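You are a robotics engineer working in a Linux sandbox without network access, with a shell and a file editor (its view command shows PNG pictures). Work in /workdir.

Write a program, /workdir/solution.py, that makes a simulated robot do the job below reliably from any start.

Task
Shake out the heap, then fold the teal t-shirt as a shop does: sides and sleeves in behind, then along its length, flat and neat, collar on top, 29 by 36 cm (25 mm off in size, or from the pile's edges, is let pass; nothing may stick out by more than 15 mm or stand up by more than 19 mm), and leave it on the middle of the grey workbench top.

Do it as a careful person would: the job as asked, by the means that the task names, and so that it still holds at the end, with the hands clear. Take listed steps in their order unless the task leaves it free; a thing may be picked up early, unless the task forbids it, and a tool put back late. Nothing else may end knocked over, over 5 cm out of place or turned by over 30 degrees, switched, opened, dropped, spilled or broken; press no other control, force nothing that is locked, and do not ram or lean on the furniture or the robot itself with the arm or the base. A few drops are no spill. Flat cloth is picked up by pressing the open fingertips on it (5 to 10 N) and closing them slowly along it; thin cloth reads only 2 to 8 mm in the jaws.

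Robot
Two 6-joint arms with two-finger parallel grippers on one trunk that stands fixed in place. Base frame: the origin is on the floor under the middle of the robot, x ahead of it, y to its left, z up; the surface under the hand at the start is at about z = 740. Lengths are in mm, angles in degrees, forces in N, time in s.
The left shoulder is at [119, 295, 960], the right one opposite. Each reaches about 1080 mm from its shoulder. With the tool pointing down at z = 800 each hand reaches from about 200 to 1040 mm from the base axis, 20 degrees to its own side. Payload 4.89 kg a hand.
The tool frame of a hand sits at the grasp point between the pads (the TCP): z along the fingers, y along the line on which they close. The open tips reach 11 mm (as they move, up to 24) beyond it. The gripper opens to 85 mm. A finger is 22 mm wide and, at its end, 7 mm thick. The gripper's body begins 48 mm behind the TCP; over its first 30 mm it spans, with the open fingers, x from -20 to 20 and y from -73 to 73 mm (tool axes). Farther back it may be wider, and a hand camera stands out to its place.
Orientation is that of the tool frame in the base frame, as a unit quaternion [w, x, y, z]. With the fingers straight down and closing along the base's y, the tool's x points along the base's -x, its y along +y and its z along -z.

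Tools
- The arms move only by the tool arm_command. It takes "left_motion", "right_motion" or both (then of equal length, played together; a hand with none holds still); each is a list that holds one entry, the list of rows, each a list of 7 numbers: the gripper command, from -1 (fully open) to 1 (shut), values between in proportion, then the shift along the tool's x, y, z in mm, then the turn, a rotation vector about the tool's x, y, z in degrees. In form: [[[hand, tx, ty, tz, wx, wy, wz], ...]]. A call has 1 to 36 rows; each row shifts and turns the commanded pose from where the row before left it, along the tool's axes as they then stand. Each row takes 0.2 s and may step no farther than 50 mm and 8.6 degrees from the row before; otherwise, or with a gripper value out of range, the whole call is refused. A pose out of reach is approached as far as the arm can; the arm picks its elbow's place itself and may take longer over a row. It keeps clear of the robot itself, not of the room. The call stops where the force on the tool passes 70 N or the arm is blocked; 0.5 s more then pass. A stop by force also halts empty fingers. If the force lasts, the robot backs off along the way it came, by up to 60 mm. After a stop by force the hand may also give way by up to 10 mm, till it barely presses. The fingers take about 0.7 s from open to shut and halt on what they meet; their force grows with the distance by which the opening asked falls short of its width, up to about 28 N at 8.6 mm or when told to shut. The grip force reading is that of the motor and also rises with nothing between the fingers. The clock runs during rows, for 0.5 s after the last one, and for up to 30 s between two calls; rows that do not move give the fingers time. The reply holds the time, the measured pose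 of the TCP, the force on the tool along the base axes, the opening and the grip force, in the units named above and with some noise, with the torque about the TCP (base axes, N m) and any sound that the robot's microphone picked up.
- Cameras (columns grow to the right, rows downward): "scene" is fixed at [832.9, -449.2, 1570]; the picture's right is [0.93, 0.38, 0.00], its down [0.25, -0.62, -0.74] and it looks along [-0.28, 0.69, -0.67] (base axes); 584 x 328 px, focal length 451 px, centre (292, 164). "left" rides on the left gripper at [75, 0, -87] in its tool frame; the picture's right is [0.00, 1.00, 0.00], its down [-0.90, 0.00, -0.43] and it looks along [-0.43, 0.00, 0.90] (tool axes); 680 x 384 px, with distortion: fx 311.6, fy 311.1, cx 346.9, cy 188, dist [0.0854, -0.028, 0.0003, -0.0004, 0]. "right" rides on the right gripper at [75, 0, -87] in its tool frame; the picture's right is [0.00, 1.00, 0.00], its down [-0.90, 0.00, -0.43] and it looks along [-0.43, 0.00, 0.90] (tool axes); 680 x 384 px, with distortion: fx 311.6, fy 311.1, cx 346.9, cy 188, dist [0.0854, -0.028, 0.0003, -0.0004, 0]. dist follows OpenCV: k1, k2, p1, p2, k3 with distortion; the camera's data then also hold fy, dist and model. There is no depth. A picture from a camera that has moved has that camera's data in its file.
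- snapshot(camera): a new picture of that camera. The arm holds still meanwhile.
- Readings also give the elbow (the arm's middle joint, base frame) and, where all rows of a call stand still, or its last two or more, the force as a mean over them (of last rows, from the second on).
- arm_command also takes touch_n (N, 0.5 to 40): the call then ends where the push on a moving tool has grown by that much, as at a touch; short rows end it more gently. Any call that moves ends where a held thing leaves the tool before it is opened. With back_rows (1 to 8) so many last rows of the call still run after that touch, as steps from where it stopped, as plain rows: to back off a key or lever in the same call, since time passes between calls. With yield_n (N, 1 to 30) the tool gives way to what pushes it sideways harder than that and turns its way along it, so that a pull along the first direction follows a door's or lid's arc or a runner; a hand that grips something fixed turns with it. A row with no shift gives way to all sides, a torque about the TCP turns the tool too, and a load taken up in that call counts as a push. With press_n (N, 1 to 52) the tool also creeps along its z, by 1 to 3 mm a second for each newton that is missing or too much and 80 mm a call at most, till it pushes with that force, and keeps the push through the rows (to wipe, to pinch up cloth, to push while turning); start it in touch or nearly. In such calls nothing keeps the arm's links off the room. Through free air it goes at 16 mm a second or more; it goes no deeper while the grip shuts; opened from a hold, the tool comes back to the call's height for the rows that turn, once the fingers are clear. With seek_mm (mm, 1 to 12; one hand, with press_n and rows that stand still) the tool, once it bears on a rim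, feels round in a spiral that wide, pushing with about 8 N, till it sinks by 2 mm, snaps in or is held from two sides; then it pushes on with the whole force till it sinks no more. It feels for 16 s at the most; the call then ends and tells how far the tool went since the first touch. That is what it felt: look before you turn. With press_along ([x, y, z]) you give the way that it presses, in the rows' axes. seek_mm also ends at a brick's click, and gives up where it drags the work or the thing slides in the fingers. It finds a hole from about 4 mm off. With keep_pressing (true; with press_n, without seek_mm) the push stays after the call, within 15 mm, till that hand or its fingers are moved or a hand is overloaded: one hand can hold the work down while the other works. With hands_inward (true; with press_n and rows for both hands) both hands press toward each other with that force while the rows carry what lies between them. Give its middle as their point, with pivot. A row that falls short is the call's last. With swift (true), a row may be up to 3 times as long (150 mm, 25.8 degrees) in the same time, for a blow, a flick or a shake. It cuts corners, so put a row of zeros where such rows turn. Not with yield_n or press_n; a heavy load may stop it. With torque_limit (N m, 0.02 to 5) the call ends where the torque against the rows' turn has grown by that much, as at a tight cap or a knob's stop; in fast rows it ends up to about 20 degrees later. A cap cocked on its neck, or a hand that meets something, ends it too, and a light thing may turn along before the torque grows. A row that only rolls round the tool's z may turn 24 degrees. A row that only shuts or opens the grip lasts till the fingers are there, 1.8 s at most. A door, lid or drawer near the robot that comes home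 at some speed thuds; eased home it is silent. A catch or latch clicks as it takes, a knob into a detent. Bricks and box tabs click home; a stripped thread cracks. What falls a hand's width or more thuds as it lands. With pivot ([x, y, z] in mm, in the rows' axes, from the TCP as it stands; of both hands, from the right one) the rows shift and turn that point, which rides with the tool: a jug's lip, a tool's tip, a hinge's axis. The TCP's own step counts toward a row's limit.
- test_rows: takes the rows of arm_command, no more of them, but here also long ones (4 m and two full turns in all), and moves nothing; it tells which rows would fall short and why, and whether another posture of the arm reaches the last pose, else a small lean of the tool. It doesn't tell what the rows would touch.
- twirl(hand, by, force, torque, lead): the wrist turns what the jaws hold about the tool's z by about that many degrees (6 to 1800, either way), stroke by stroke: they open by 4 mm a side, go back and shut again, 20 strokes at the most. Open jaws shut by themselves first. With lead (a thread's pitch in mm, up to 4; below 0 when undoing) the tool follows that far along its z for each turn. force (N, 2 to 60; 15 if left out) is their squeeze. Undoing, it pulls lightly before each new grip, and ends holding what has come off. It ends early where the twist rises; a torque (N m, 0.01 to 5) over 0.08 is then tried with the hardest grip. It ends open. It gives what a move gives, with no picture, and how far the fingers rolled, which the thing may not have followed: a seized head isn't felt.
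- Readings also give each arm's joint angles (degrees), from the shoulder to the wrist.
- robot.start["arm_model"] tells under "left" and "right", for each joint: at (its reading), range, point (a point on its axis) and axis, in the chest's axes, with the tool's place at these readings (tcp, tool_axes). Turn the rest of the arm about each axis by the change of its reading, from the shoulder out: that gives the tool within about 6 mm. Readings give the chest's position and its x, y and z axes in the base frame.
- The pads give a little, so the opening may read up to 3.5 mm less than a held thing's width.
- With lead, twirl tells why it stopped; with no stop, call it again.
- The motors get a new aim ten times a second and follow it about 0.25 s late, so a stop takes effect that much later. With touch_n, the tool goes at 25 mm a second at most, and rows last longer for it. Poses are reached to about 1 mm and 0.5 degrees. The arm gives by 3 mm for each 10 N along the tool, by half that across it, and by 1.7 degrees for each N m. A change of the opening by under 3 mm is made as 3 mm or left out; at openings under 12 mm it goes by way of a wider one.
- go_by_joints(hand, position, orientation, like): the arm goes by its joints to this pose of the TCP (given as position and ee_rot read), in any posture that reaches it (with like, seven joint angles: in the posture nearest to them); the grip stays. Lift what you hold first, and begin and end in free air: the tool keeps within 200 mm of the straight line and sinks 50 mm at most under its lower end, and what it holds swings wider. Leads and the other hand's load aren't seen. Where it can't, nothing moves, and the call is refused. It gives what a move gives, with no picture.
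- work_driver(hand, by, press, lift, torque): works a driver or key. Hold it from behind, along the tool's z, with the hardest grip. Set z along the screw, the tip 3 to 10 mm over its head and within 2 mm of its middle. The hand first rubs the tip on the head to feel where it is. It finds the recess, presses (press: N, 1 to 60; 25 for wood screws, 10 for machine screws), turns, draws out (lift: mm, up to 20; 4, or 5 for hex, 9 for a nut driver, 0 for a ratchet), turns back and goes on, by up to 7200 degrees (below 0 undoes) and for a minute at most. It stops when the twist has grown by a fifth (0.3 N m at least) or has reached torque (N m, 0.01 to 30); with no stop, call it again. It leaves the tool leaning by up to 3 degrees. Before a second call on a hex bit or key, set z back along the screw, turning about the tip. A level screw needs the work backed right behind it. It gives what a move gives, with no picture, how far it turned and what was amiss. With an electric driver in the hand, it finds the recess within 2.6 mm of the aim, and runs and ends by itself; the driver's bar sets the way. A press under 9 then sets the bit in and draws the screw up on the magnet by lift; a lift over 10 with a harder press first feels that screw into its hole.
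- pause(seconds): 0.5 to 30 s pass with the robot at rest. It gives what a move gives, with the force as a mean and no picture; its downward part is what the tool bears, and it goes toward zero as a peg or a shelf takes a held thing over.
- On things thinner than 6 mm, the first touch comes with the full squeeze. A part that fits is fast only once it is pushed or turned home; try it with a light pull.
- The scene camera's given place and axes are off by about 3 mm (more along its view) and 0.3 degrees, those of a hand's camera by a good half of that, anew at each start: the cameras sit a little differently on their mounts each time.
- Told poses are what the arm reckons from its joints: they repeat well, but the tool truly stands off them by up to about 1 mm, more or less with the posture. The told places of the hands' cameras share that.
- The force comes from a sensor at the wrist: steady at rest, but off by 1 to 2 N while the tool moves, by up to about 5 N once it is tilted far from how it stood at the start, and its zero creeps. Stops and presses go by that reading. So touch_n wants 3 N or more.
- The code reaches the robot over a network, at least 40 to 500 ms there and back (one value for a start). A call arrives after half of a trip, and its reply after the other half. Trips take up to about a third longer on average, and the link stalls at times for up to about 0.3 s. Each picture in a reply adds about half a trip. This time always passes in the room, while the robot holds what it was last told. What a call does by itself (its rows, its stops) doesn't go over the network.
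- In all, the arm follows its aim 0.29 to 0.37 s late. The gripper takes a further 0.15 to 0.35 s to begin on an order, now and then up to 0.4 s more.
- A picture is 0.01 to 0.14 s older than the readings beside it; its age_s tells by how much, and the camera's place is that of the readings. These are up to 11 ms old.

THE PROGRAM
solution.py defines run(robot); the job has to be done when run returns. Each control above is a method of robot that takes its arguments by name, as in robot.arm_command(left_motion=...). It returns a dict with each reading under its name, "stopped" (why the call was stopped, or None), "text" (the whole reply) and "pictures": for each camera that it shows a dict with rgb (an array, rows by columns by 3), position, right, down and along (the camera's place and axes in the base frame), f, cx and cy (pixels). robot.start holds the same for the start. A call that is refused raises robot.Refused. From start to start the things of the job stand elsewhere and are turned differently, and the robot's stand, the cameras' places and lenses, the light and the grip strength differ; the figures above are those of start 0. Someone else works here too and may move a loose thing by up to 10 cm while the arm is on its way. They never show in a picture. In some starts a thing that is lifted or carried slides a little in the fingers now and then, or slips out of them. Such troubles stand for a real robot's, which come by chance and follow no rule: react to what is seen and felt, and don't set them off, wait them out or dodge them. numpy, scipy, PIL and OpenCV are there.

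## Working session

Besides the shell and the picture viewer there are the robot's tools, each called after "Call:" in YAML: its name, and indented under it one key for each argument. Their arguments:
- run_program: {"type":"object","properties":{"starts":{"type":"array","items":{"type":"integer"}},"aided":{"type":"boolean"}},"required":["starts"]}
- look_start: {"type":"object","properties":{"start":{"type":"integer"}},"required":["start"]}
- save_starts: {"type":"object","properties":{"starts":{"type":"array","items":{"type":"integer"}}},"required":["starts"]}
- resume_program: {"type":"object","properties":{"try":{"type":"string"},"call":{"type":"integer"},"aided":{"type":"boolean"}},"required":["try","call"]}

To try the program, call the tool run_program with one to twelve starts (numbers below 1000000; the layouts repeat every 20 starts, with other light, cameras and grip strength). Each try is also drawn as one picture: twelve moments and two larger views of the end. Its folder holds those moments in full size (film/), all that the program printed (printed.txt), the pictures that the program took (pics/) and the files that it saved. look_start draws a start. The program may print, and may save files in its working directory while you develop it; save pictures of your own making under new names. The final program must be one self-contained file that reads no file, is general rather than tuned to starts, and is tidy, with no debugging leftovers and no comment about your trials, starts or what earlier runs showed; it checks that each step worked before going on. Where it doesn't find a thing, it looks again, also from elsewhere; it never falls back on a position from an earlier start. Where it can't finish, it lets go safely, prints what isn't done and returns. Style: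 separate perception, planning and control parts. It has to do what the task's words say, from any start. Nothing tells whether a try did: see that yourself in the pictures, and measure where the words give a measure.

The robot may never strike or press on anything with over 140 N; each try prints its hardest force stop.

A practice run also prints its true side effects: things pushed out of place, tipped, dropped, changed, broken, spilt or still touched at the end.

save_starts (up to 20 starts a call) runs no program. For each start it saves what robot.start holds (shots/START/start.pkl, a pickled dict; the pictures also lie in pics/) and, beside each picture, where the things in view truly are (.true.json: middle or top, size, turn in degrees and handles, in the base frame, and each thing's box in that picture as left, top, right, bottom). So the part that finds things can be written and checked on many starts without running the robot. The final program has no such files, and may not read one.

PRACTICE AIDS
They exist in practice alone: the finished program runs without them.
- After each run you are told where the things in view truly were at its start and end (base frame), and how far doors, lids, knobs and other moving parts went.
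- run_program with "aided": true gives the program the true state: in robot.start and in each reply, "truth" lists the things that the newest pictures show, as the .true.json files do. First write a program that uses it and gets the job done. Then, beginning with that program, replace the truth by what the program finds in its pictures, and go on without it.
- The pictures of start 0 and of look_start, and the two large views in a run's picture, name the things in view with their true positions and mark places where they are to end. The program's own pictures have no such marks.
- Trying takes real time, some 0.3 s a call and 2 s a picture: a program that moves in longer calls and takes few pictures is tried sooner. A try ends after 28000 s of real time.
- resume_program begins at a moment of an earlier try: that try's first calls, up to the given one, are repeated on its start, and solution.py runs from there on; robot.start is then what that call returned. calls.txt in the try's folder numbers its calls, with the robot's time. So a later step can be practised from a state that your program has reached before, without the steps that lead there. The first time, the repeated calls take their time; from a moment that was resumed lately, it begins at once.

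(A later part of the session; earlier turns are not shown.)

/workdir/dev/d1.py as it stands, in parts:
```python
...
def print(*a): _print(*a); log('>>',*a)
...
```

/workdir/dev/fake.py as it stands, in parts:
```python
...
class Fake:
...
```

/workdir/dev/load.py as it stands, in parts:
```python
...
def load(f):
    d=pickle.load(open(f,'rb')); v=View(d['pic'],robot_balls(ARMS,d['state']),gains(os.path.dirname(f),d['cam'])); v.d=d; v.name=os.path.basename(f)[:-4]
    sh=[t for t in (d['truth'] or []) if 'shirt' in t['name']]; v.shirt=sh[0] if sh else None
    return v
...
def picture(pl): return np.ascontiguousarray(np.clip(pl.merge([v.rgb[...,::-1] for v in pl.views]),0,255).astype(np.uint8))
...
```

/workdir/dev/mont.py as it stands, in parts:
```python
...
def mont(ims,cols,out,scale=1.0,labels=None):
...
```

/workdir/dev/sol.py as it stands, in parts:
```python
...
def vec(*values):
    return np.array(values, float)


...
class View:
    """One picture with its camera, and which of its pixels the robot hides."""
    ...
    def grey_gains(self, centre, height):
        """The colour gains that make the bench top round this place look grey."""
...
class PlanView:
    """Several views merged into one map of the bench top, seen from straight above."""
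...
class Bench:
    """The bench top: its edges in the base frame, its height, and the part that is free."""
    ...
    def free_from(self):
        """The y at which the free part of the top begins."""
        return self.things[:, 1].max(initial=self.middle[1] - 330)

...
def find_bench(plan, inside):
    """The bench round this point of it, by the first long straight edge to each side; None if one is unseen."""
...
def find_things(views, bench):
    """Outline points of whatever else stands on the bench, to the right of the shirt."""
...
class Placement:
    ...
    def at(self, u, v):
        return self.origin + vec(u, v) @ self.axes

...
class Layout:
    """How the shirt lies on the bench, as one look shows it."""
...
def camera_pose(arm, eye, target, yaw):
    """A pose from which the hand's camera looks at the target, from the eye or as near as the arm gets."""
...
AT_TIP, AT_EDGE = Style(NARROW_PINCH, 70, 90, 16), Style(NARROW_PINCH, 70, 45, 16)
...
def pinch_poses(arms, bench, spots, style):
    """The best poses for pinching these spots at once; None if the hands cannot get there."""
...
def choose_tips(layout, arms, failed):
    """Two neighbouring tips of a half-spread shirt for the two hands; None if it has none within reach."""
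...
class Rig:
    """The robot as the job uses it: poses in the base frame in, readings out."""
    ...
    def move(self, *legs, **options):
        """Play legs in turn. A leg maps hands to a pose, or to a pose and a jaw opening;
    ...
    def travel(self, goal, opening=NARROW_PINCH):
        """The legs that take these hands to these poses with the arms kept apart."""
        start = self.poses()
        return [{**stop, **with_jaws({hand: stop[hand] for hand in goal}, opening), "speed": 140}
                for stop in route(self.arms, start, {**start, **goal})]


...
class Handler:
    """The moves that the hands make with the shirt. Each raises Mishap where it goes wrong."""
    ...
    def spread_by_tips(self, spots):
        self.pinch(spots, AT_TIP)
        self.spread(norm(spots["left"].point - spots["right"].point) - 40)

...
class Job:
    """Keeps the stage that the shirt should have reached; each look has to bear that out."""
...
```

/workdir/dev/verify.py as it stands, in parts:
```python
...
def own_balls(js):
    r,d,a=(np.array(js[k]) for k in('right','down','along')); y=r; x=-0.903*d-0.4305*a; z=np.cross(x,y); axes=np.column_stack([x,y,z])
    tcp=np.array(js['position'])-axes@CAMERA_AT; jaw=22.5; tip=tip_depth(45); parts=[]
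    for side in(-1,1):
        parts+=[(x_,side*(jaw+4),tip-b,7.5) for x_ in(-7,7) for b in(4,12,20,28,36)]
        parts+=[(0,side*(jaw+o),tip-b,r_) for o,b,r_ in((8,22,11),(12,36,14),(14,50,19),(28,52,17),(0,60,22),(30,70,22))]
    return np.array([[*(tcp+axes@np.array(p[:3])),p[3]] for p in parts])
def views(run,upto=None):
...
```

View /tmp/v1.png

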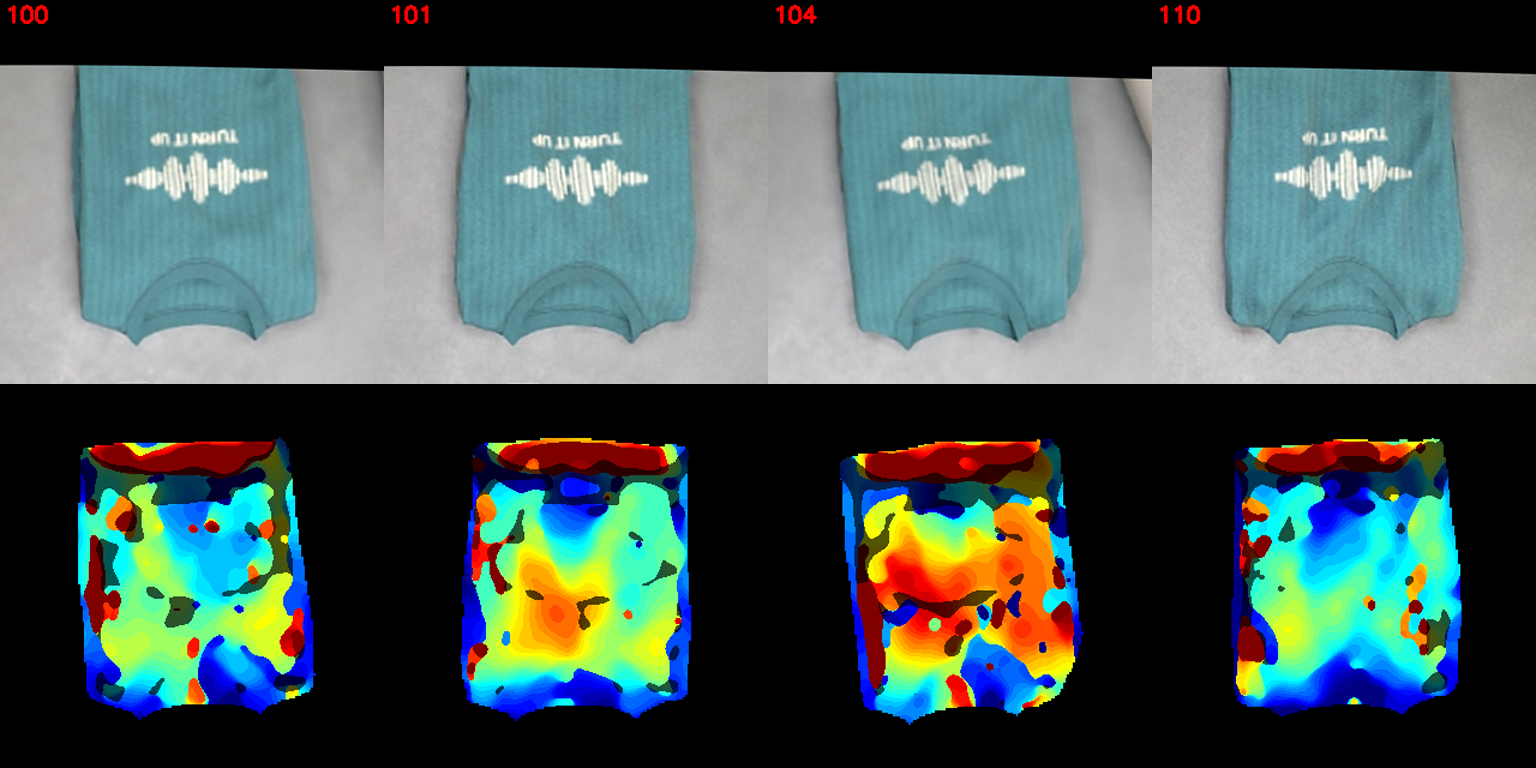

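View /tmp/v2.png

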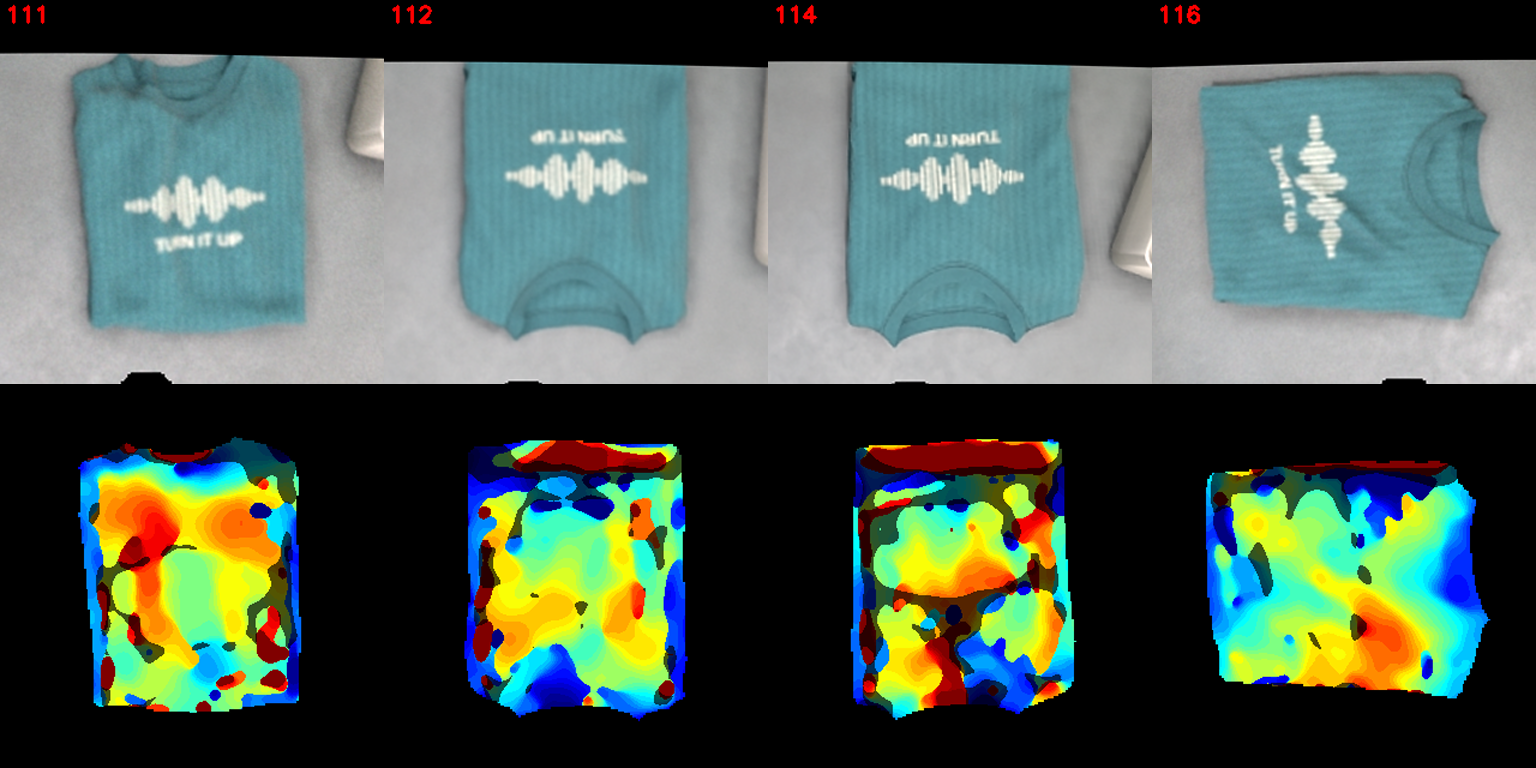

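View /tmp/v3.png

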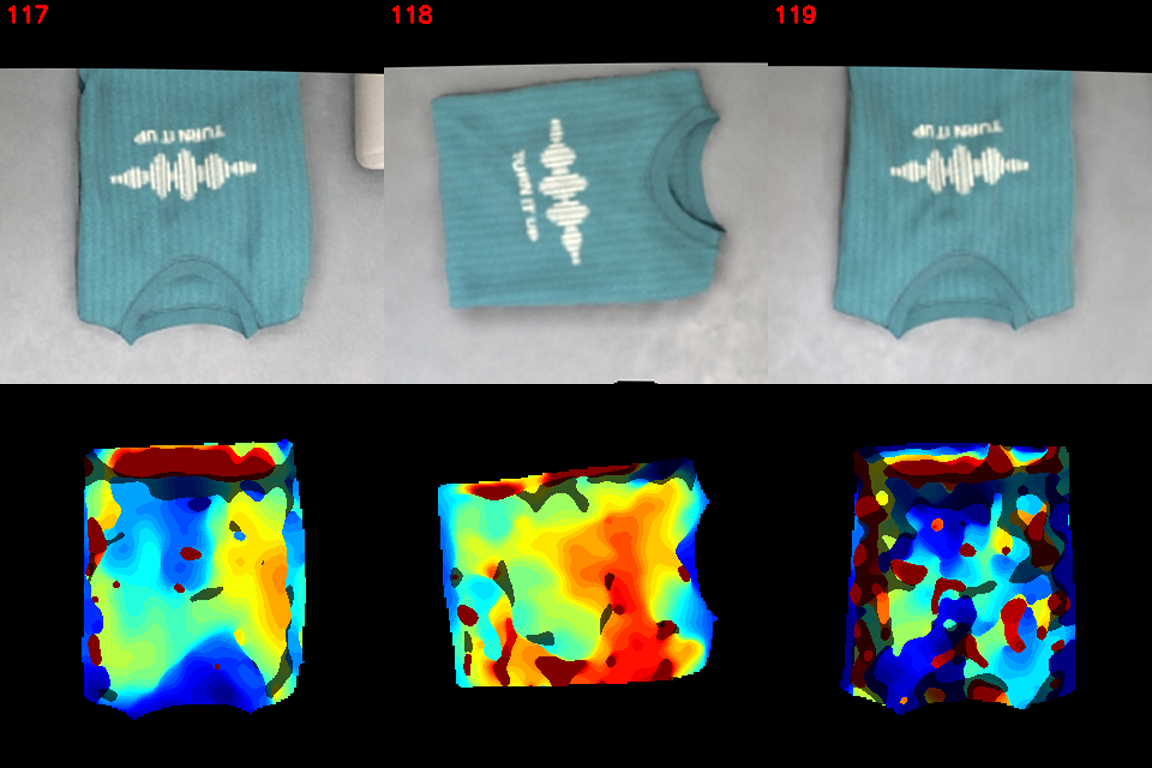

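```bash
cd /workdir; for s in 100 101 102 104 110 111 112 114 116 117 118 119; do d=runs/035_start$s; echo "$s $(tail -1 $d/calls.txt | cut -c1-30) $(stat -c %y $d/solution.py | cut -c12-19) $(stat -c %y $d/pics/000_scene.png | cut -c12-19) $(stat -c %y $d/film.png | cut -c12-19) rounds $(grep -vc -e '^The' -e '^That' -e '^Not' $d/printed.txt)"; done; for s in 102 104 111 116; do echo == $s; cat runs/035_start$s/printed.txt; done; cat dev/results.txt | tail -40; nproc
```

```text
100 89 201.1 s snapshot 23:27:41 00:00:00 00:00:00 rounds 5
101 87 178.5 s snapshot 23:26:36 00:00:00 00:00:00 rounds 5
102 504 1088.7 s snapshot 23:27:30 00:00:00 00:00:00 rounds 30
104 314 731.8 s snapshot 23:27:40 00:00:00 00:00:00 rounds 20
110 120 315.3 s snapshot 23:26:41 00:00:00 00:00:00 rounds 7
111 267 569.9 s snapshot 23:27:36 00:00:00 00:00:00 rounds 17
112 148 318.0 s snapshot 23:26:37 00:00:00 00:00:00 rounds 9
114 115 256.0 s snapshot 23:27:37 00:00:00 00:00:00 rounds 7
116 470 1191.0 s snapshot 23:26:44 00:00:00 00:00:00 rounds 25
117 91 208.0 s snapshot 23:26:41 00:00:00 00:00:00 rounds 5
118 87 192.2 s snapshot 23:26:41 00:00:00 00:00:00 rounds 5
119 92 238.9 s snapshot 23:27:33 00:00:00 00:00:00 rounds 5
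== 102
Shaking the shirt out
Spreading the shirt by two tips
Laying the shirt out by one side
Spreading the shirt by two tips
Folding the first side in behind
Shaking the shirt out
Laying the shirt out by one side
Laying the shirt out by one side
Folding the first side in behind
Folding the second side in behind
Folding along the length
That did not work: the sides folded in are not fast in the fingers
Shaking the shirt out
Laying the shirt out by one side
Folding the first side in behind
Folding the first side in behind
Folding the second side in behind
Folding along the length
The pile measures 296 (at most 322) by 353 mm
The pile is not right in its width
Shaking the shirt out
Spreading the shirt by two tips
That did not work: stopped in row 3 (right hand): the force on the tool passed its limit at 70 N (the readings are from after the stop); the commanded pose is now the measured one
Spreading the shirt by two tips
Laying the shirt out by one side
Folding the first side in behind
Folding the first side in behind
Spreading the shirt by two tips
Shaking the shirt out
Spreading the shirt by two tips
Laying the shirt out by one side
Laying the shirt out by one side
Laying the shirt out by one side
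Folding the first side in behind
Not done: the shirt is not folded
== 104
Shaking the shirt out
Spreading the shirt by two tips
Spreading the shirt by two tips
Folding the first side in behind
Folding the first side in behind
Laying the shirt out by one side
Folding the first side in behind
Laying the shirt out by one side
Folding the first side in behind
Folding the second side in behind
Folding along the length
The pile measures 276 (at most 284) by 354 mm
The pile is not right in its flatness
Shaking the shirt out
Laying the shirt out by one side
Folding the first side in behind
Laying the shirt out by one side
Folding the first side in behind
Laying the shirt out by one side
Folding the first side in behind
Folding the second side in behind
Folding along the length
The pile measures 292 (at most 296) by 356 mm
The shirt lies folded on the bench top.
== 111
Shaking the shirt out
Spreading the shirt by two tips
Spreading the shirt by two tips
Laying the shirt out by one side
Laying the shirt out by one side
Folding the first side in behind
Folding the first side in behind
Folding the second side in behind
Folding along the length
The pile measures 298 (at most 328) by 350 mm
The pile is not right in its flatness and its width
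Shaking the shirt out
Spreading the shirt by two tips
Spreading the shirt by two tips
Folding the first side in behind
Folding the first side in behind
Folding the first side in behind
Folding the second side in behind
Folding along the length
The pile measures 278 (at most 288) by 352 mm
The shirt lies folded on the bench top.
== 116
Shaking the shirt out
Laying the shirt out by one side
Folding the first side in behind
Folding the second side in behind
Folding along the length
The pile measures 298 (at most 314) by 345 mm
The pile is not right in its flatness
Shaking the shirt out
Shaking the shirt out
Spreading the shirt by two tips
Shaking the shirt out
Laying the shirt out by one side
Folding the first side in behind
Spreading the shirt by two tips
Laying the shirt out by one side
Shaking the shirt out
Spreading the shirt by two tips
Laying the shirt out by one side
Folding the first side in behind
Folding the first side in behind
Shaking the shirt out
Laying the shirt out by one side
Shaking the shirt out
Laying the shirt out by one side
Folding the first side in behind
Folding the second side in behind
Folding along the length
The pile measures 292 (at most 308) by 362 mm
The shirt lies folded on the bench top.
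012_start16 {'u': 105, 'up': 130, 'down': 130, 'skew': 45, 'press': 1} | widths [306, 323, 340, 360, 378] len 351 mid [697. 283.] | true sides [381. 313. 286. 296.] top 786 hem 333
012_start16 {'u': 105, 'up': 130, 'down': 130, 'skew': 45, 'press': 1} | widths [306, 320, 341, 359, 380] len 346 mid [698. 285.] | true sides [384. 313. 292. 294.] top 782 hem 335
013_start16 {'u': 75, 'up': 130, 'down': 130, 'skew': 45} | widths [290, 298, 312, 324, 332] len 346 mid [704. 282.] | true sides [302. 327. 315. 287.] top 786 hem 247
014_start16 {'u': 75, 'up': 45, 'down': 45, 'skew': 45} | widths [292, 300, 310, 328, 332] len 350 mid [704. 278.] | true sides [302. 336. 306. 286.] top 789 hem 227
015_start16 {'u': 55, 'tilt': 0} | widths [260, 276, 314, 302, 304] len 348 mid [656. 277.] | true sides [312. 314. 293. 234.] top 787 hem 165
016_start16 {'u': 0, 'single': 1, 'tilt': 0, 'peek': 1} | widths [192, 221, 249, 258, 246] len 310 mid [664. 249.] | true sides [256. 256. 126. 339.] top 810 hem 176
017_start16 {'u': 90, 'tilt': 0, 'e': -20} | widths [270, 282, 298, 322, 330] len 348 mid [648. 280.] | true sides [294. 315. 302. 257.] top 783 hem 164
021_start6 {'mode': 'single', 'g': 85, 'e': -10} stage 5 widths [268, 296, 316, 320, 322] len 345 out 9 angle 94 mid [578. 249.] | true sides [281. 249. 305. 325.] top 789 hem from top [[-104.0, -38.0], [101.0, -20.0]] z [742. 743. 748. 749.]
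022_start6 {'mode': 'single', 'g': 85, 'e': -6, 'PINCH_OPENING': 65, 'wait': 3, 'probe': 1} stage 5 widths [274, 290, 304, 319, 328] len 354 out 32 angle 94 mid [578. 244.] | true sides [289. 256. 299. 315.] top 791 hem from top [[-109.0, -44.0], [94.0, -17.0]] z [752. 751. 745. 747.]
023_start6 {'mode': 'single', 'g': 85, 'e': -6, 'PINCH_OPENING': 65} stage 5 widths [272, 282, 294, 310, 320] len 351 out 14 angle 93 mid [583. 245.] | true sides [291. 259. 297. 316.] top 785 hem from top [[-111.0, -22.0], [82.0, -12.0]] z [751. 745. 745. 746.]
024_start6 {'mode': 'single', 'g': 85, 'e': -6, 'PINCH_OPENING': 65, 'toe': 12} stage 5 widths [264, 268, 280, 290, 292] len 350 out 9 angle 94 mid [587. 243.] | true sides [308. 256. 297. 282.] top 780 hem from top [[-66.0, -13.0], [85.0, -13.0]] z [745. 745. 745. 756.]
025_start6 {'mode': 'single', 'g': 85, 'e': -2, 'PINCH_OPENING': 65, 'toe': 22, 'top': 350} stage 5 widths [266, 266, 274, 288, 288] len 354 out 10 angle 96 mid [584. 238.] | true sides [308. 255. 303. 276.] top 780 hem from top [[-64.0, -17.0], [76.0, -27.0]] z [744. 742. 745. 751.]
026_start6 {'mode': 'single', 'g': 100, 'e': -6, 'PINCH_OPENING': 65, 'toe': 22, 'top': 350} stage 5 widths [266, 273, 285, 300, 294] len 355 out 13 angle 96 mid [583. 237.] | true sides [298. 266. 306. 285.] top 783 hem from top [[-107.0, -23.0], [78.0, -26.0]] z [751. 743. 745. 752.]
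027_start6 {'mode': 'single', 'g': 72, 'e': -2, 'PINCH_OPENING': 65, 'toe': 15, 'top': 350} stage 5 widths [274, 276, 274, 288, 291] len 354 out 14 angle 95 mid [581. 238.] | true sides [316. 251. 313. 267.] top 783 hem from top [[-97.0, -41.0], [54.0, -38.0]] z [747. 747. 745. 752.]
030_start40 {'wipe': (40, 0, 36)} stage 3 widths [272, 272, 282, 288, 288] span 292 len 347 out 7 angle 183 mid [672. 234.] | true sides [275. 309. 249. 316.] top 782 hem from top [[-52.0, -19.0], [83.0, -15.0]] z [744. 742. 745. 756.] []
031_start40 {'wipe': (45, -8, 36)} stage 3 widths [272, 276, 280, 286, 284] span 288 len 342 out 5 angle 180 mid [688. 238.] | true sides [296. 258. 329. 260.] top 785 hem from top [[-59.0, -11.0], [77.0, -5.0]] z [744. 742. 745. 752.] []
     (40, 0, -2, 36) top 781.0 neck [520.0, 227.0, 744.0] hem [[521.0, 173.0, 744.0], [514.0, 304.0, 742.0]]
     ((-25, 38, 2), (35, 38, 0), 0) top 777.0 neck [520.0, 227.0, 744.0] hem [[521.0, 173.0, 744.0], [514.0, 304.0, 742.0]]
     ((-8, 40, -8), (-2, 42, -8), 0) top 777.0 neck [520.0, 227.0, 744.0] hem [[521.0, 173.0, 744.0], [514.0, 304.0, 742.0]]
     ((-170, 25, -4), (-170, 30, -4), 0) top 777.0 neck [520.0, 227.0, 744.0] hem [[521.0, 173.0, 744.0], [514.0, 304.0, 742.0]]
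032_start40 {'wipe': (40, 0, -2, 36), 'strokes': [((-25, 38, 2), (35, 38, 0), 0), ((-8, 40, -8), (-2, 42, -8), 0), ((-170, 25, -4), (-170, 30, -4), 0)]} stage 3 widths [272, 272, 280, 288, 284] span 290 len 347 out 6 angle 183 mid [676. 233.] | true sides [273. 311. 250. 314.] top 777 hem from top [[-52.0, -16.0], [79.0, -16.0]] z [744. 742. 745. 756.] []
     None top 786.0 neck [515.0, 225.0, 744.0] hem [[521.0, 176.0, 744.0], [513.0, 309.0, 747.0]]
     ((-30, 38, 2), (35, 38, 0), 0) top 779.0 neck [515.0, 225.0, 744.0] hem [[521.0, 176.0, 744.0], [513.0, 309.0, 747.0]]
     ((-30, 10, 2), (35, 10, 0), 0) top 779.0 neck [515.0, 225.0, 744.0] hem [[521.0, 176.0, 744.0], [513.0, 309.0, 747.0]]
     ((-30, 40, 0), (35, 40, -4), 0) top 779.0 neck [515.0, 225.0, 744.0] hem [[521.0, 176.0, 744.0], [513.0, 309.0, 747.0]]
033_start40 {'strokes': [((-30, 38, 2), (35, 38, 0), 0), ((-30, 10, 2), (35, 10, 0), 0), ((-30, 40, 0), (35, 40, -4), 0)]} stage 3 widths [273, 272, 280, 284, 286] span 288 len 348 out 5 angle 183 mid [672. 232.] | true sides [277. 312. 260. 311.] top 779 hem from top [[-48.0, -20.0], [85.0, -19.0]] z [744. 747. 745. 755.] []
2
```

```bash
cd /workdir; d=runs/035_start102; grep -n -i -e stop -e limit $d/calls.txt | head; sed -n '1,3p' $d/calls.txt; ls $d/pics | grep scene.png | tr '\n' ' '; echo; ls $d/film; ls runs/034_start41 | head -30; cat dev/pile2.py | head -40
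```

```text
1 3.0 s arm_command
2 3.2 s snapshot
3 3.4 s snapshot
000_scene.png 004_scene.png 042_scene.png 062_scene.png 082_scene.png 101_scene.png 118_scene.png 152_scene.png 167_scene.png 184_scene.png 199_scene.png 215_scene.png 227_scene.png 250_scene.png 267_scene.png 283_scene.png 301_scene.png 313_scene.png 327_scene.png 351_scene.png 363_scene.png 378_scene.png 393_scene.png 407_scene.png 423_scene.png 439_scene.png 468_scene.png 483_scene.png 500_scene.png 515_scene.png 530_scene.png 544_scene.png 
00_0s.png
01_52s.png
02_104s.png
03_203s.png
04_307s.png
05_426s.png
06_538s.png
07_601s.png
08_682s.png
09_861s.png
10_1000s.png
11_1089s.png
bench.pkl
calls.txt
film
film.png
log.txt
pics
printed.txt
s002_left.pkl
s003_right.pkl
s004_scene.pkl
s009_right.pkl
s012_right.pkl
s017_right.pkl
s019_right.pkl
s026_left.pkl
s027_right.pkl
s029_left.pkl
s030_right.pkl
s031_scene.pkl
s035_right.pkl
s038_right.pkl
s044_right.pkl
s046_right.pkl
s055_left.pkl
s056_right.pkl
s058_left.pkl
s059_right.pkl
s060_scene.pkl
s070_left.pkl
s071_right.pkl
"""pile2.py out runs... : the last look (plan view, best hand picture) and the two side views"""
from load import *
cols=[]
for run in sys.argv[2:]:
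    run,g=(run+':-1').split(':')[:2]; G=groups('/workdir/runs/'+run); looks=[x for x in G if len(x)>=3]
    vs=[load(f) for f in looks[int(g)]]; c=GRID[PlanView(vs,758).cloth()].mean(0); n=int(os.environ.get('PX',460)); R=int(os.environ.get('R',240))
    ax=np.linspace(R,-R,n); Gd=np.stack(np.meshgrid(c[0]+ax,c[1]+ax,indexing='ij'),-1); P=np.dstack([Gd,np.full((n,n),760)])
    best=max(vs[:-1],key=lambda v:cv2.remap(v.free.astype(np.float32),v.project(P),None,cv2.INTER_LINEAR)[n//6:-n//6,n//6:-n//6].mean()-norm(v.eye[:2]-c)/20000)
    ims=[cv2.remap(best.rgb,best.project(P),None,cv2.INTER_CUBIC)]
    if len(G[-1])==2 and g=='-1':
        for f in G[-1]:
            v=load(f); p=v.project(np.array([*c,760.])).astype(int); r=200
            ims.append(cv2.resize(np.pad(v.rgb,((r,r),(r,r),(0,0)))[p[1]+r-110:p[1]+r+110,p[0]:p[0]+2*r],(n,n*11//20),interpolation=cv2.INTER_CUBIC))
    else: ims+=[np.zeros((n*11//20,n,3),np.float32)+1]*2
    im=np.vstack([np.clip(i[...,::-1]/np.median(ims[0])*150-30,0,255).astype(np.uint8) for i in ims]); cv2.putText(im,run,(4,14),0,0.5,(0,255,255),1); cols.append(im)
k=int(os.environ.get('COLS',4)); cols+=[cols[0]*0]*(-len(cols)%k if len(cols)>k else 0)
cv2.imwrite(sys.argv[1],np.vstack([np.hstack(cols[i:i+k]) for i in range(0,len(cols),k)]))
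```

```bash
cd /workdir/dev; cat > seq.py <<'EOF'
"""seq.py out run [first last] : plan views of all looks of a try"""
from verify import *
run=sys.argv[2]; ks=sorted(int(os.path.basename(f).split('_')[0]) for f in glob.glob(run+'/pics/*scene.png'))[2:]
a,b=(int(x) for x in (sys.argv[3:5] or (0,99))); ims=[]
for k in ks[a:b]:
    vs=[v for v in views(run,k) if v.on_hand][-4:]; pl=PlanView(vs,745); im=picture(pl)
    im=np.ascontiguousarray(np.clip(im[100:490,100:560]*(150/np.median(im[200:400,200:400,1])),0,255).astype(np.uint8)); cv2.putText(im,str(k),(4,22),0,0.8,(0,0,255),2); ims.append(im)
ims+=[ims[0]*0]*(-len(ims)%6)
mont(ims,6,sys.argv[1],0.6)
EOF
python seq.py /tmp/s102.png ../runs/035_start102 & python seq.py /tmp/s116.png ../runs/035_start116; wait
```

```text
(no output)
```

View /tmp/s102.png

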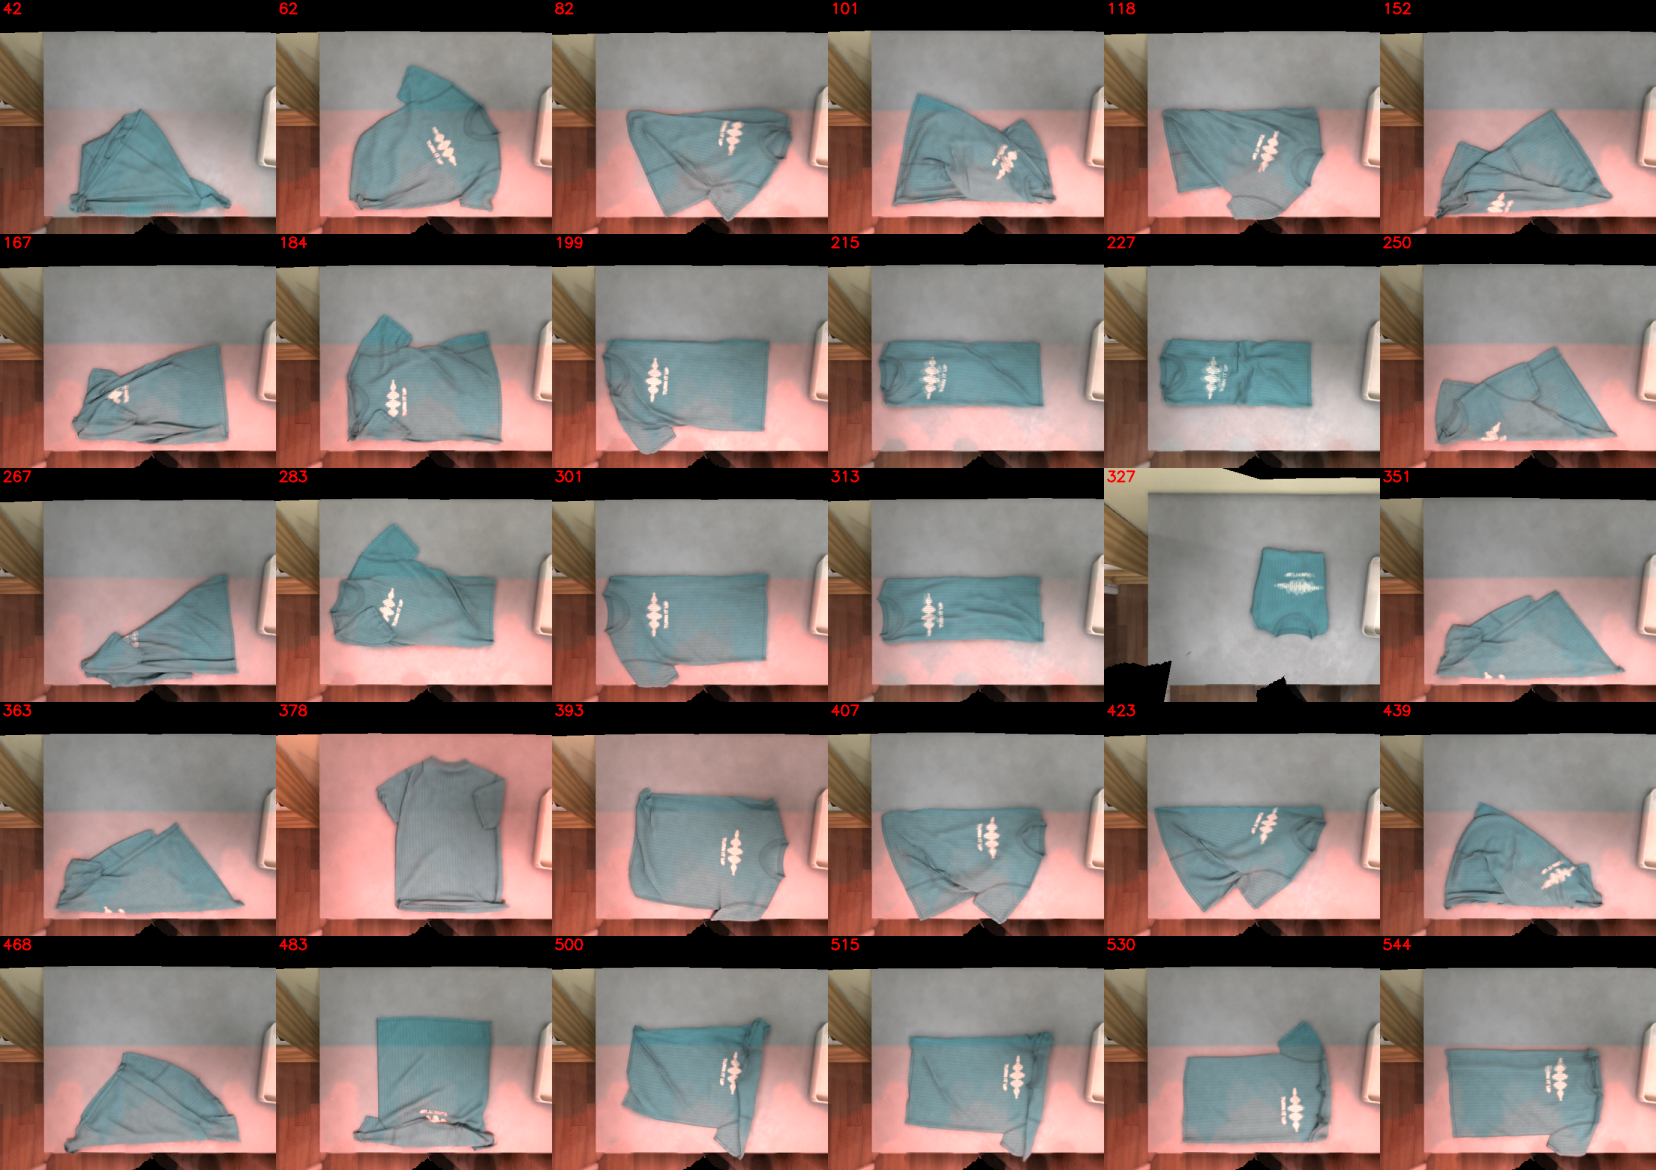

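View /tmp/s116.png

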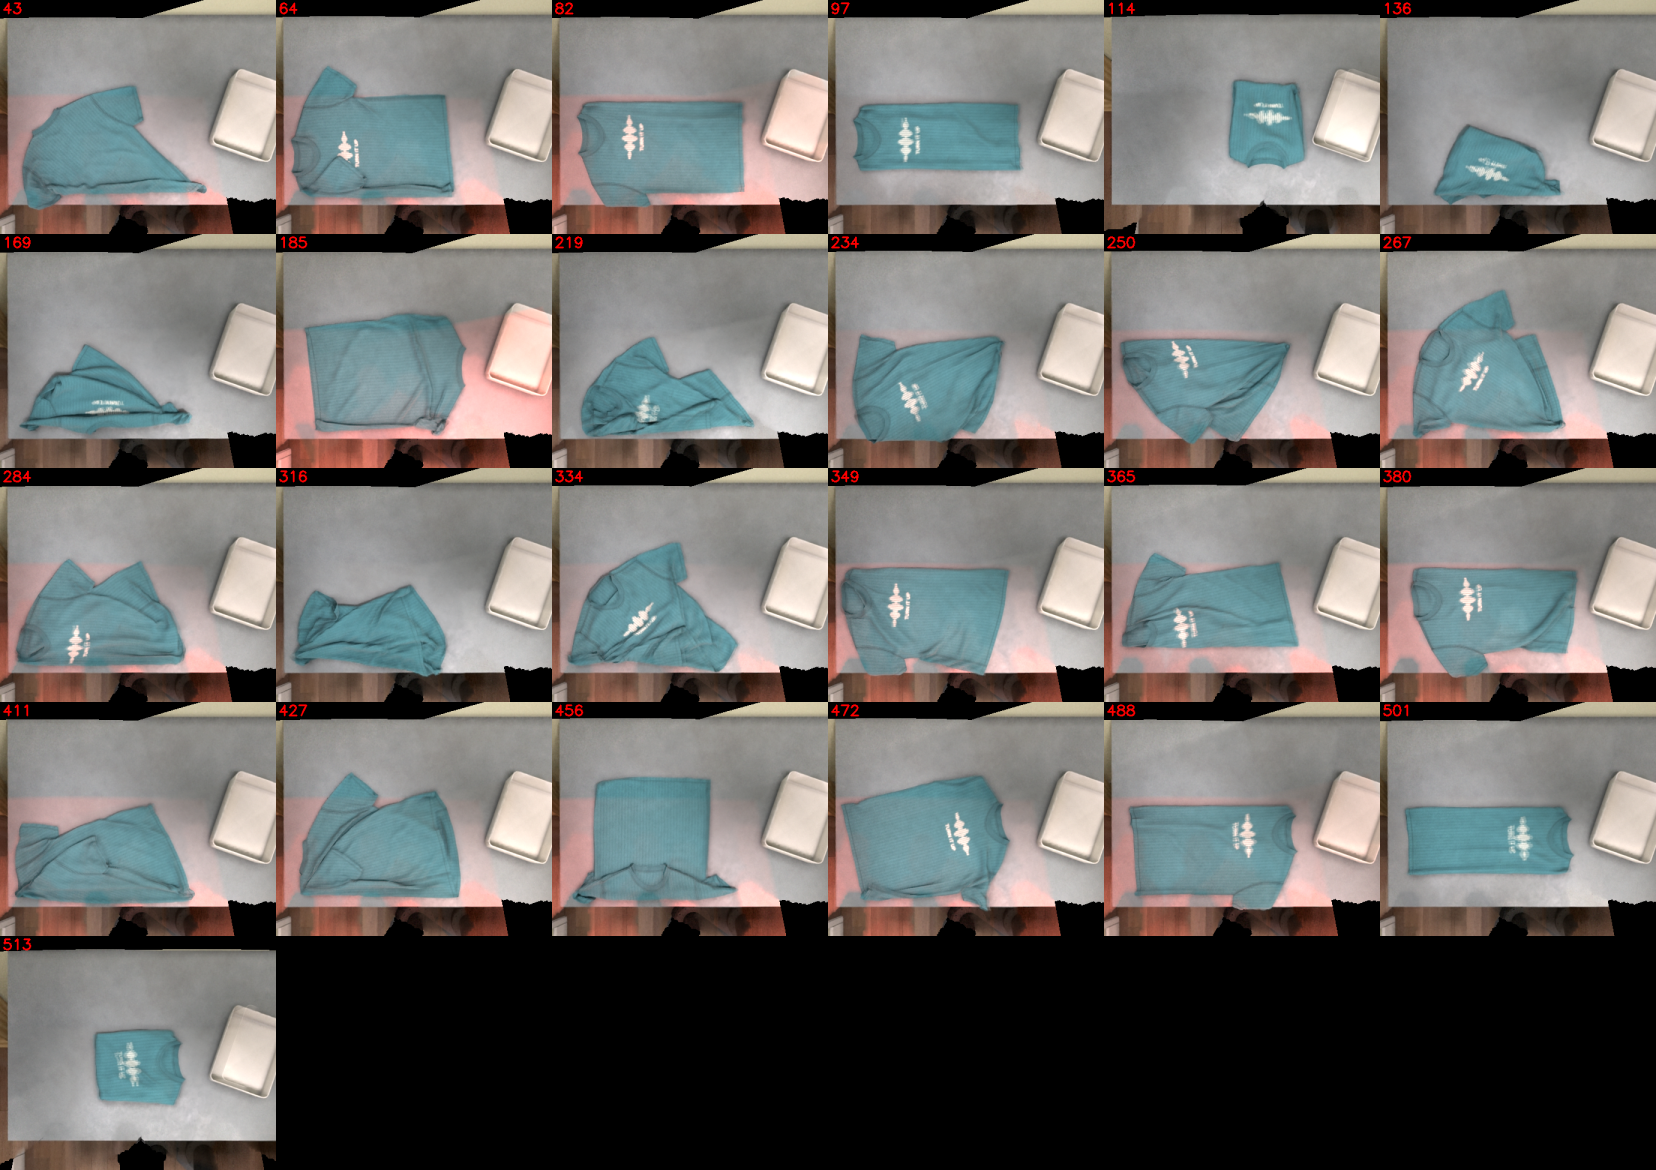

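```bash
cd /workdir; cat dev/fake.py | head -70; awk '$1>=322 && $1<=345' runs/035_start102/calls.txt; ls runs/035_start102/pics | grep -E '^3[456]' | grep png | tr '\n' ' '; ls shots | tr '\n' ' '
```

```text
"""A kinematic stand-in for the robot: catches crashes and bad rows before a real run."""
import pickle,numpy as np,sys,os,glob
from scipy.spatial.transform import Rotation as Rot
sys.path.insert(0,'/workdir/dev')
import sol
class Fake:
    class Refused(Exception): pass
    def __init__(s,k,pics):
        s.start=pickle.load(open('/workdir/shots/%d/start.pkl'%k,'rb')); s.r={k:v for k,v in s.start.items() if k!='pictures'}
        s.arms={h:sol.Arm(h,s.start['arm_model'][h],np.array(s.start['chest position'])) for h in sol.HANDS}
        s.pics=pics; s.at={}; s.yaw={h:0 for h in sol.HANDS}
    def arm_command(s,**kw):
        r=dict(s.r); n=0; T={}
        for h in sol.HANDS:
            if h+'_motion' not in kw: continue
            rows=kw[h+'_motion'][0][:4 if 'touch_n' in kw else 99]; n=len(rows); assert 1<=n<=36
            p=np.array(r[h+'_position']); q=r[h+'_ee_rot']; R=Rot.from_quat([*q[1:],q[0]]); f=3 if kw.get('swift') else 1
            for i,row in enumerate(rows):
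                assert np.linalg.norm(row[1:4])<=50*f and np.linalg.norm(row[4:])<=8.6*f and abs(row[0])<=1,(h,i,row)
                p=p+R.apply(row[1:4]); R=R*Rot.from_rotvec(row[4:],degrees=True)
                l,y=sol.lean_and_yaw(R.as_matrix()); s.yaw[h]+=sol.wrap(y-s.yaw[h]); pose=sol.vec(*p,*l,s.yaw[h])
                T.setdefault(h,[]).append(pose)
                if not s.arms[h].reaches(pose,-3): print('UNREACHABLE',h,i,pose.round().tolist(),np.round(np.linalg.norm(s.arms[h].links(pose)[0]-s.arms[h].base)),np.round(s.arms[h].links(pose)[2:],2))
            q=R.as_quat(); r[h+'_position']=p.tolist(); r[h+'_ee_rot']=[q[3],*q[:3]]; r[h+'_width']=max(6,(1-row[0])*42.5); r[h+'_grasp_force']=30 if row[0]>0.95 else 0
            j=list(r[h+'_joint angles']); j[6]=s.arms[h].side*s.arms[h].links(pose)[2]; r[h+'_joint angles']=j
            r[h+'_wrist_force']=[0,0,7 if 'press_n' in kw else 0]
        for h in T: s.at[h]=T[h][-1]
        if len(s.at)==2:
            g=[sol.clearance(s.arms,{h:T[h][i] if h in T else s.at[h] for h in sol.HANDS}) for i in range(n)]
            if min(g)<15: print('ARMS CLOSE',np.round(g).astype(int).tolist(),{h:T[h][int(np.argmin(g))].round().tolist() for h in T})
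        r['time']+=n*0.2+0.8; r['stopped']='touch' if 'touch_n' in kw else None; r['text']=''; s.r=r; return r
    def pause(s,seconds): return s.r
    def snapshot(s,camera): return {'pictures':{camera:s.pics(camera)}}
322 698.3 s snapshot
323 698.5 s snapshot
324 698.8 s snapshot
325 702.9 s arm_command
326 704.1 s arm_command
327 705.3 s arm_command
328 709.7 s arm_command
329 712.3 s arm_command
330 714.9 s arm_command
331 721.1 s arm_command
332 724.7 s arm_command
333 727.5 s arm_command
334 727.7 s snapshot
335 727.9 s snapshot
336 729.2 s arm_command
337 729.3 s snapshot
338 729.5 s snapshot
339 729.8 s snapshot
340 734.5 s arm_command
341 735.7 s arm_command
342 739.2 s arm_command
343 741.3 s arm_command
344 744.2 s arm_command
345 746.4 s arm_command
346_left.png 347_right.png 349_left.png 350_right.png 351_scene.png 358_left.png 359_right.png 361_left.png 362_right.png 363_scene.png 0 1 10 11 12 13 14 15 16 17 18 19 2 3 4 5 6 7 8 9 
```

```bash
cd /workdir/dev; python - <<'EOF'
L=[l.split() for l in open('../runs/035_start102/calls.txt')]
sn=[i for i,l in enumerate(L) if l[-1]=='snapshot']
import glob,os
P=sorted(int(os.path.basename(f).split('_')[0]) for f in glob.glob('../runs/035_start102/pics/*.png'))
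print(len(sn),len(P))
for i in sn:
    if i+1<len(L) and L[i-1][-1]==L[i-2][-1]=='snapshot':
        nxt=[j for j in sn if j>i][0]
        if nxt-i<9: print([' '.join(l) for l in L[i:nxt+1]])
EOF
cat > /tmp/rep.py <<'EOF'
import sys; sys.path.insert(0,'/workdir/dev')
from verify import *
import fake, sol
run='/workdir/runs/035_start102'
def vw(k):
    fs=[f for f in sorted(glob.glob(run+'/pics/*.png')) if int(os.path.basename(f).split('_')[0])<=k][-5:]
    g={}
    out=[]
    for f in fs:
        cam=f[:-4].split('_')[-1]; f0=run+'/pics/000_%s.png'%cam
        def mk(f,gains=(1,1,1)):
            js=json.load(open(f[:-4]+'.json')); pic=dict(js,rgb=np.array(Image.open(f).convert('RGB')))
            return View(pic,own_balls(js) if 'dist' in js else np.array([[0,0,-5000,1.]]),gains)
        if cam!='scene': out.append(mk(f,mk(f0).grey_gains(vec(700,200),740)))
    return out
vs=vw(351); bench=find_bench(PlanView(vw(327)+vs,740),vec(700,250)); print(vars(bench) if bench else None)
if bench is None: bench=Bench(330,1130,-390,810,740)
bench.things=find_things(vs,bench); lay=Layout(PlanView(vs,745),bench)
F=fake.Fake(2,None); rig=Rig(F); job=Job(F); job.rig=rig; job.bench=bench
middle=vec(bench.near+230,(bench.free_from()+bench.left)/2)
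for ahead in(-130,110): rig.move(*rig.travel({h:camera_pose(rig.arms[h],vec(x,y,1400),vec(x+ahead,y,740),180) for h,(x,y) in {'left':middle+vec(0,180),'right':middle+vec(0,-230)}.items()}))
tips=choose_tips(lay,rig.arms,[]); print(tips,bench.free_from()); print({h:p.round() for h,p in pinch_poses(rig.arms,bench,tips,AT_TIP).items()})
orig=F.arm_command
def ac(**kw):
    r=orig(**kw); print('call',{k:(len(v[0]) if 'motion' in k else v) for k,v in kw.items()},{h:F.at[h].round().tolist() for h in F.at}); return r
F.arm_command=ac
Handler(rig,bench).spread_by_tips(tips)
EOF
python /tmp/rep.py
```

```text
169 172
['4 3.6 s snapshot', '5 7.1 s arm_command', '6 8.3 s arm_command', '7 11.7 s arm_command', '8 16.6 s arm_command', '9 16.8 s snapshot']
['95 210.8 s snapshot', '96 214.3 s arm_command', '97 215.5 s arm_command', '98 219.7 s arm_command', '99 225.1 s arm_command', '100 225.3 s snapshot']
['183 404.6 s snapshot', '184 410.1 s arm_command', '185 411.3 s arm_command', '186 414.3 s arm_command', '187 418.6 s arm_command', '188 424.0 s arm_command', '189 424.1 s snapshot']
['194 426.4 s snapshot', '195 429.6 s arm_command', '196 430.8 s arm_command', '197 435.1 s arm_command', '198 440.3 s arm_command', '199 440.5 s snapshot']
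['264 580.6 s snapshot', '265 583.7 s arm_command', '266 584.9 s arm_command', '267 588.9 s arm_command', '268 593.8 s arm_command', '269 596.9 s arm_command', '270 598.7 s arm_command', '271 598.9 s snapshot']
['276 601.0 s snapshot', '277 608.3 s arm_command', '278 611.3 s arm_command', '279 619.9 s arm_command', '280 622.0 s arm_command', '281 625.0 s arm_command', '282 629.6 s arm_command', '283 632.4 s arm_command', '284 632.5 s snapshot']
['289 634.6 s snapshot', '290 638.4 s arm_command', '291 639.6 s arm_command', '292 642.9 s arm_command', '293 644.9 s arm_command', '294 649.9 s arm_command', '295 650.0 s snapshot']
['312 681.7 s snapshot', '313 685.9 s arm_command', '314 687.1 s arm_command', '315 688.3 s arm_command', '316 690.1 s arm_command', '317 693.5 s arm_command', '318 696.5 s arm_command', '319 696.6 s snapshot']
['400 861.0 s snapshot', '401 864.5 s arm_command', '402 868.1 s arm_command', '403 873.0 s arm_command', '404 873.1 s snapshot']
{'near': 326.32408432194313, 'far': 1100.3788205624899, 'right': -499.9749993397056, 'left': 721.6995378404167, 'top': 740, 'middle': array([713.35145244, 110.86226925]), 'things': array([], shape=(0, 2), dtype=float64)}
{'left': Spot(point=array([663.74631978, 175.92967575]), closing=261.78412558489697), 'right': Spot(point=array([359.0942969 , -88.85181333]), closing=170.1775436523186)} -147.5
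{'left': array([664., 176., 762.,   0.,  -0.,  -8.]), 'right': array([359., -89., 762.,   0.,   0.,  80.])}
call {'left_motion': 12, 'right_motion': 12, 'swift': True} {'left': [664.0, 176.0, 766.0, 0.0, 0.0, -8.0], 'right': [359.0, -89.0, 766.0, 0.0, 0.0, 80.0]}
call {'left_motion': 2, 'right_motion': 2, 'press_n': 7} {'left': [664.0, 176.0, 765.0, 0.0, 0.0, -8.0], 'right': [359.0, -89.0, 765.0, 0.0, 0.0, 80.0]}
call {'left_motion': 6, 'right_motion': 6, 'press_n': 7} {'left': [664.0, 176.0, 767.0, 0.0, 0.0, -8.0], 'right': [359.0, -89.0, 767.0, 0.0, 0.0, 80.0]}
call {'left_motion': 8, 'right_motion': 8, 'swift': True} {'left': [480.0, 469.0, 1420.0, 20.0, 2.0, -8.0], 'right': [480.0, 105.0, 1420.0, 15.0, 19.0, 80.0]}
call {'left_motion': 16, 'right_motion': 16, 'touch_n': 4.5} {'left': [480.0, 489.0, 1420.0, 20.0, 3.0, -8.0], 'right': [480.0, 85.0, 1420.0, 15.0, 18.0, 80.0]}
call {'left_motion': 26, 'right_motion': 26, 'swift': True} {'left': [386.0, 346.0, 776.0, -4.0, 1.0, -8.0], 'right': [386.0, -48.0, 776.0, -0.0, -0.0, 80.0]}
call {'left_motion': 8, 'right_motion': 8} {'left': [391.0, 345.0, 896.0, -4.0, 1.0, -8.0], 'right': [386.0, -48.0, 896.0, -0.0, -0.0, 80.0]}
```

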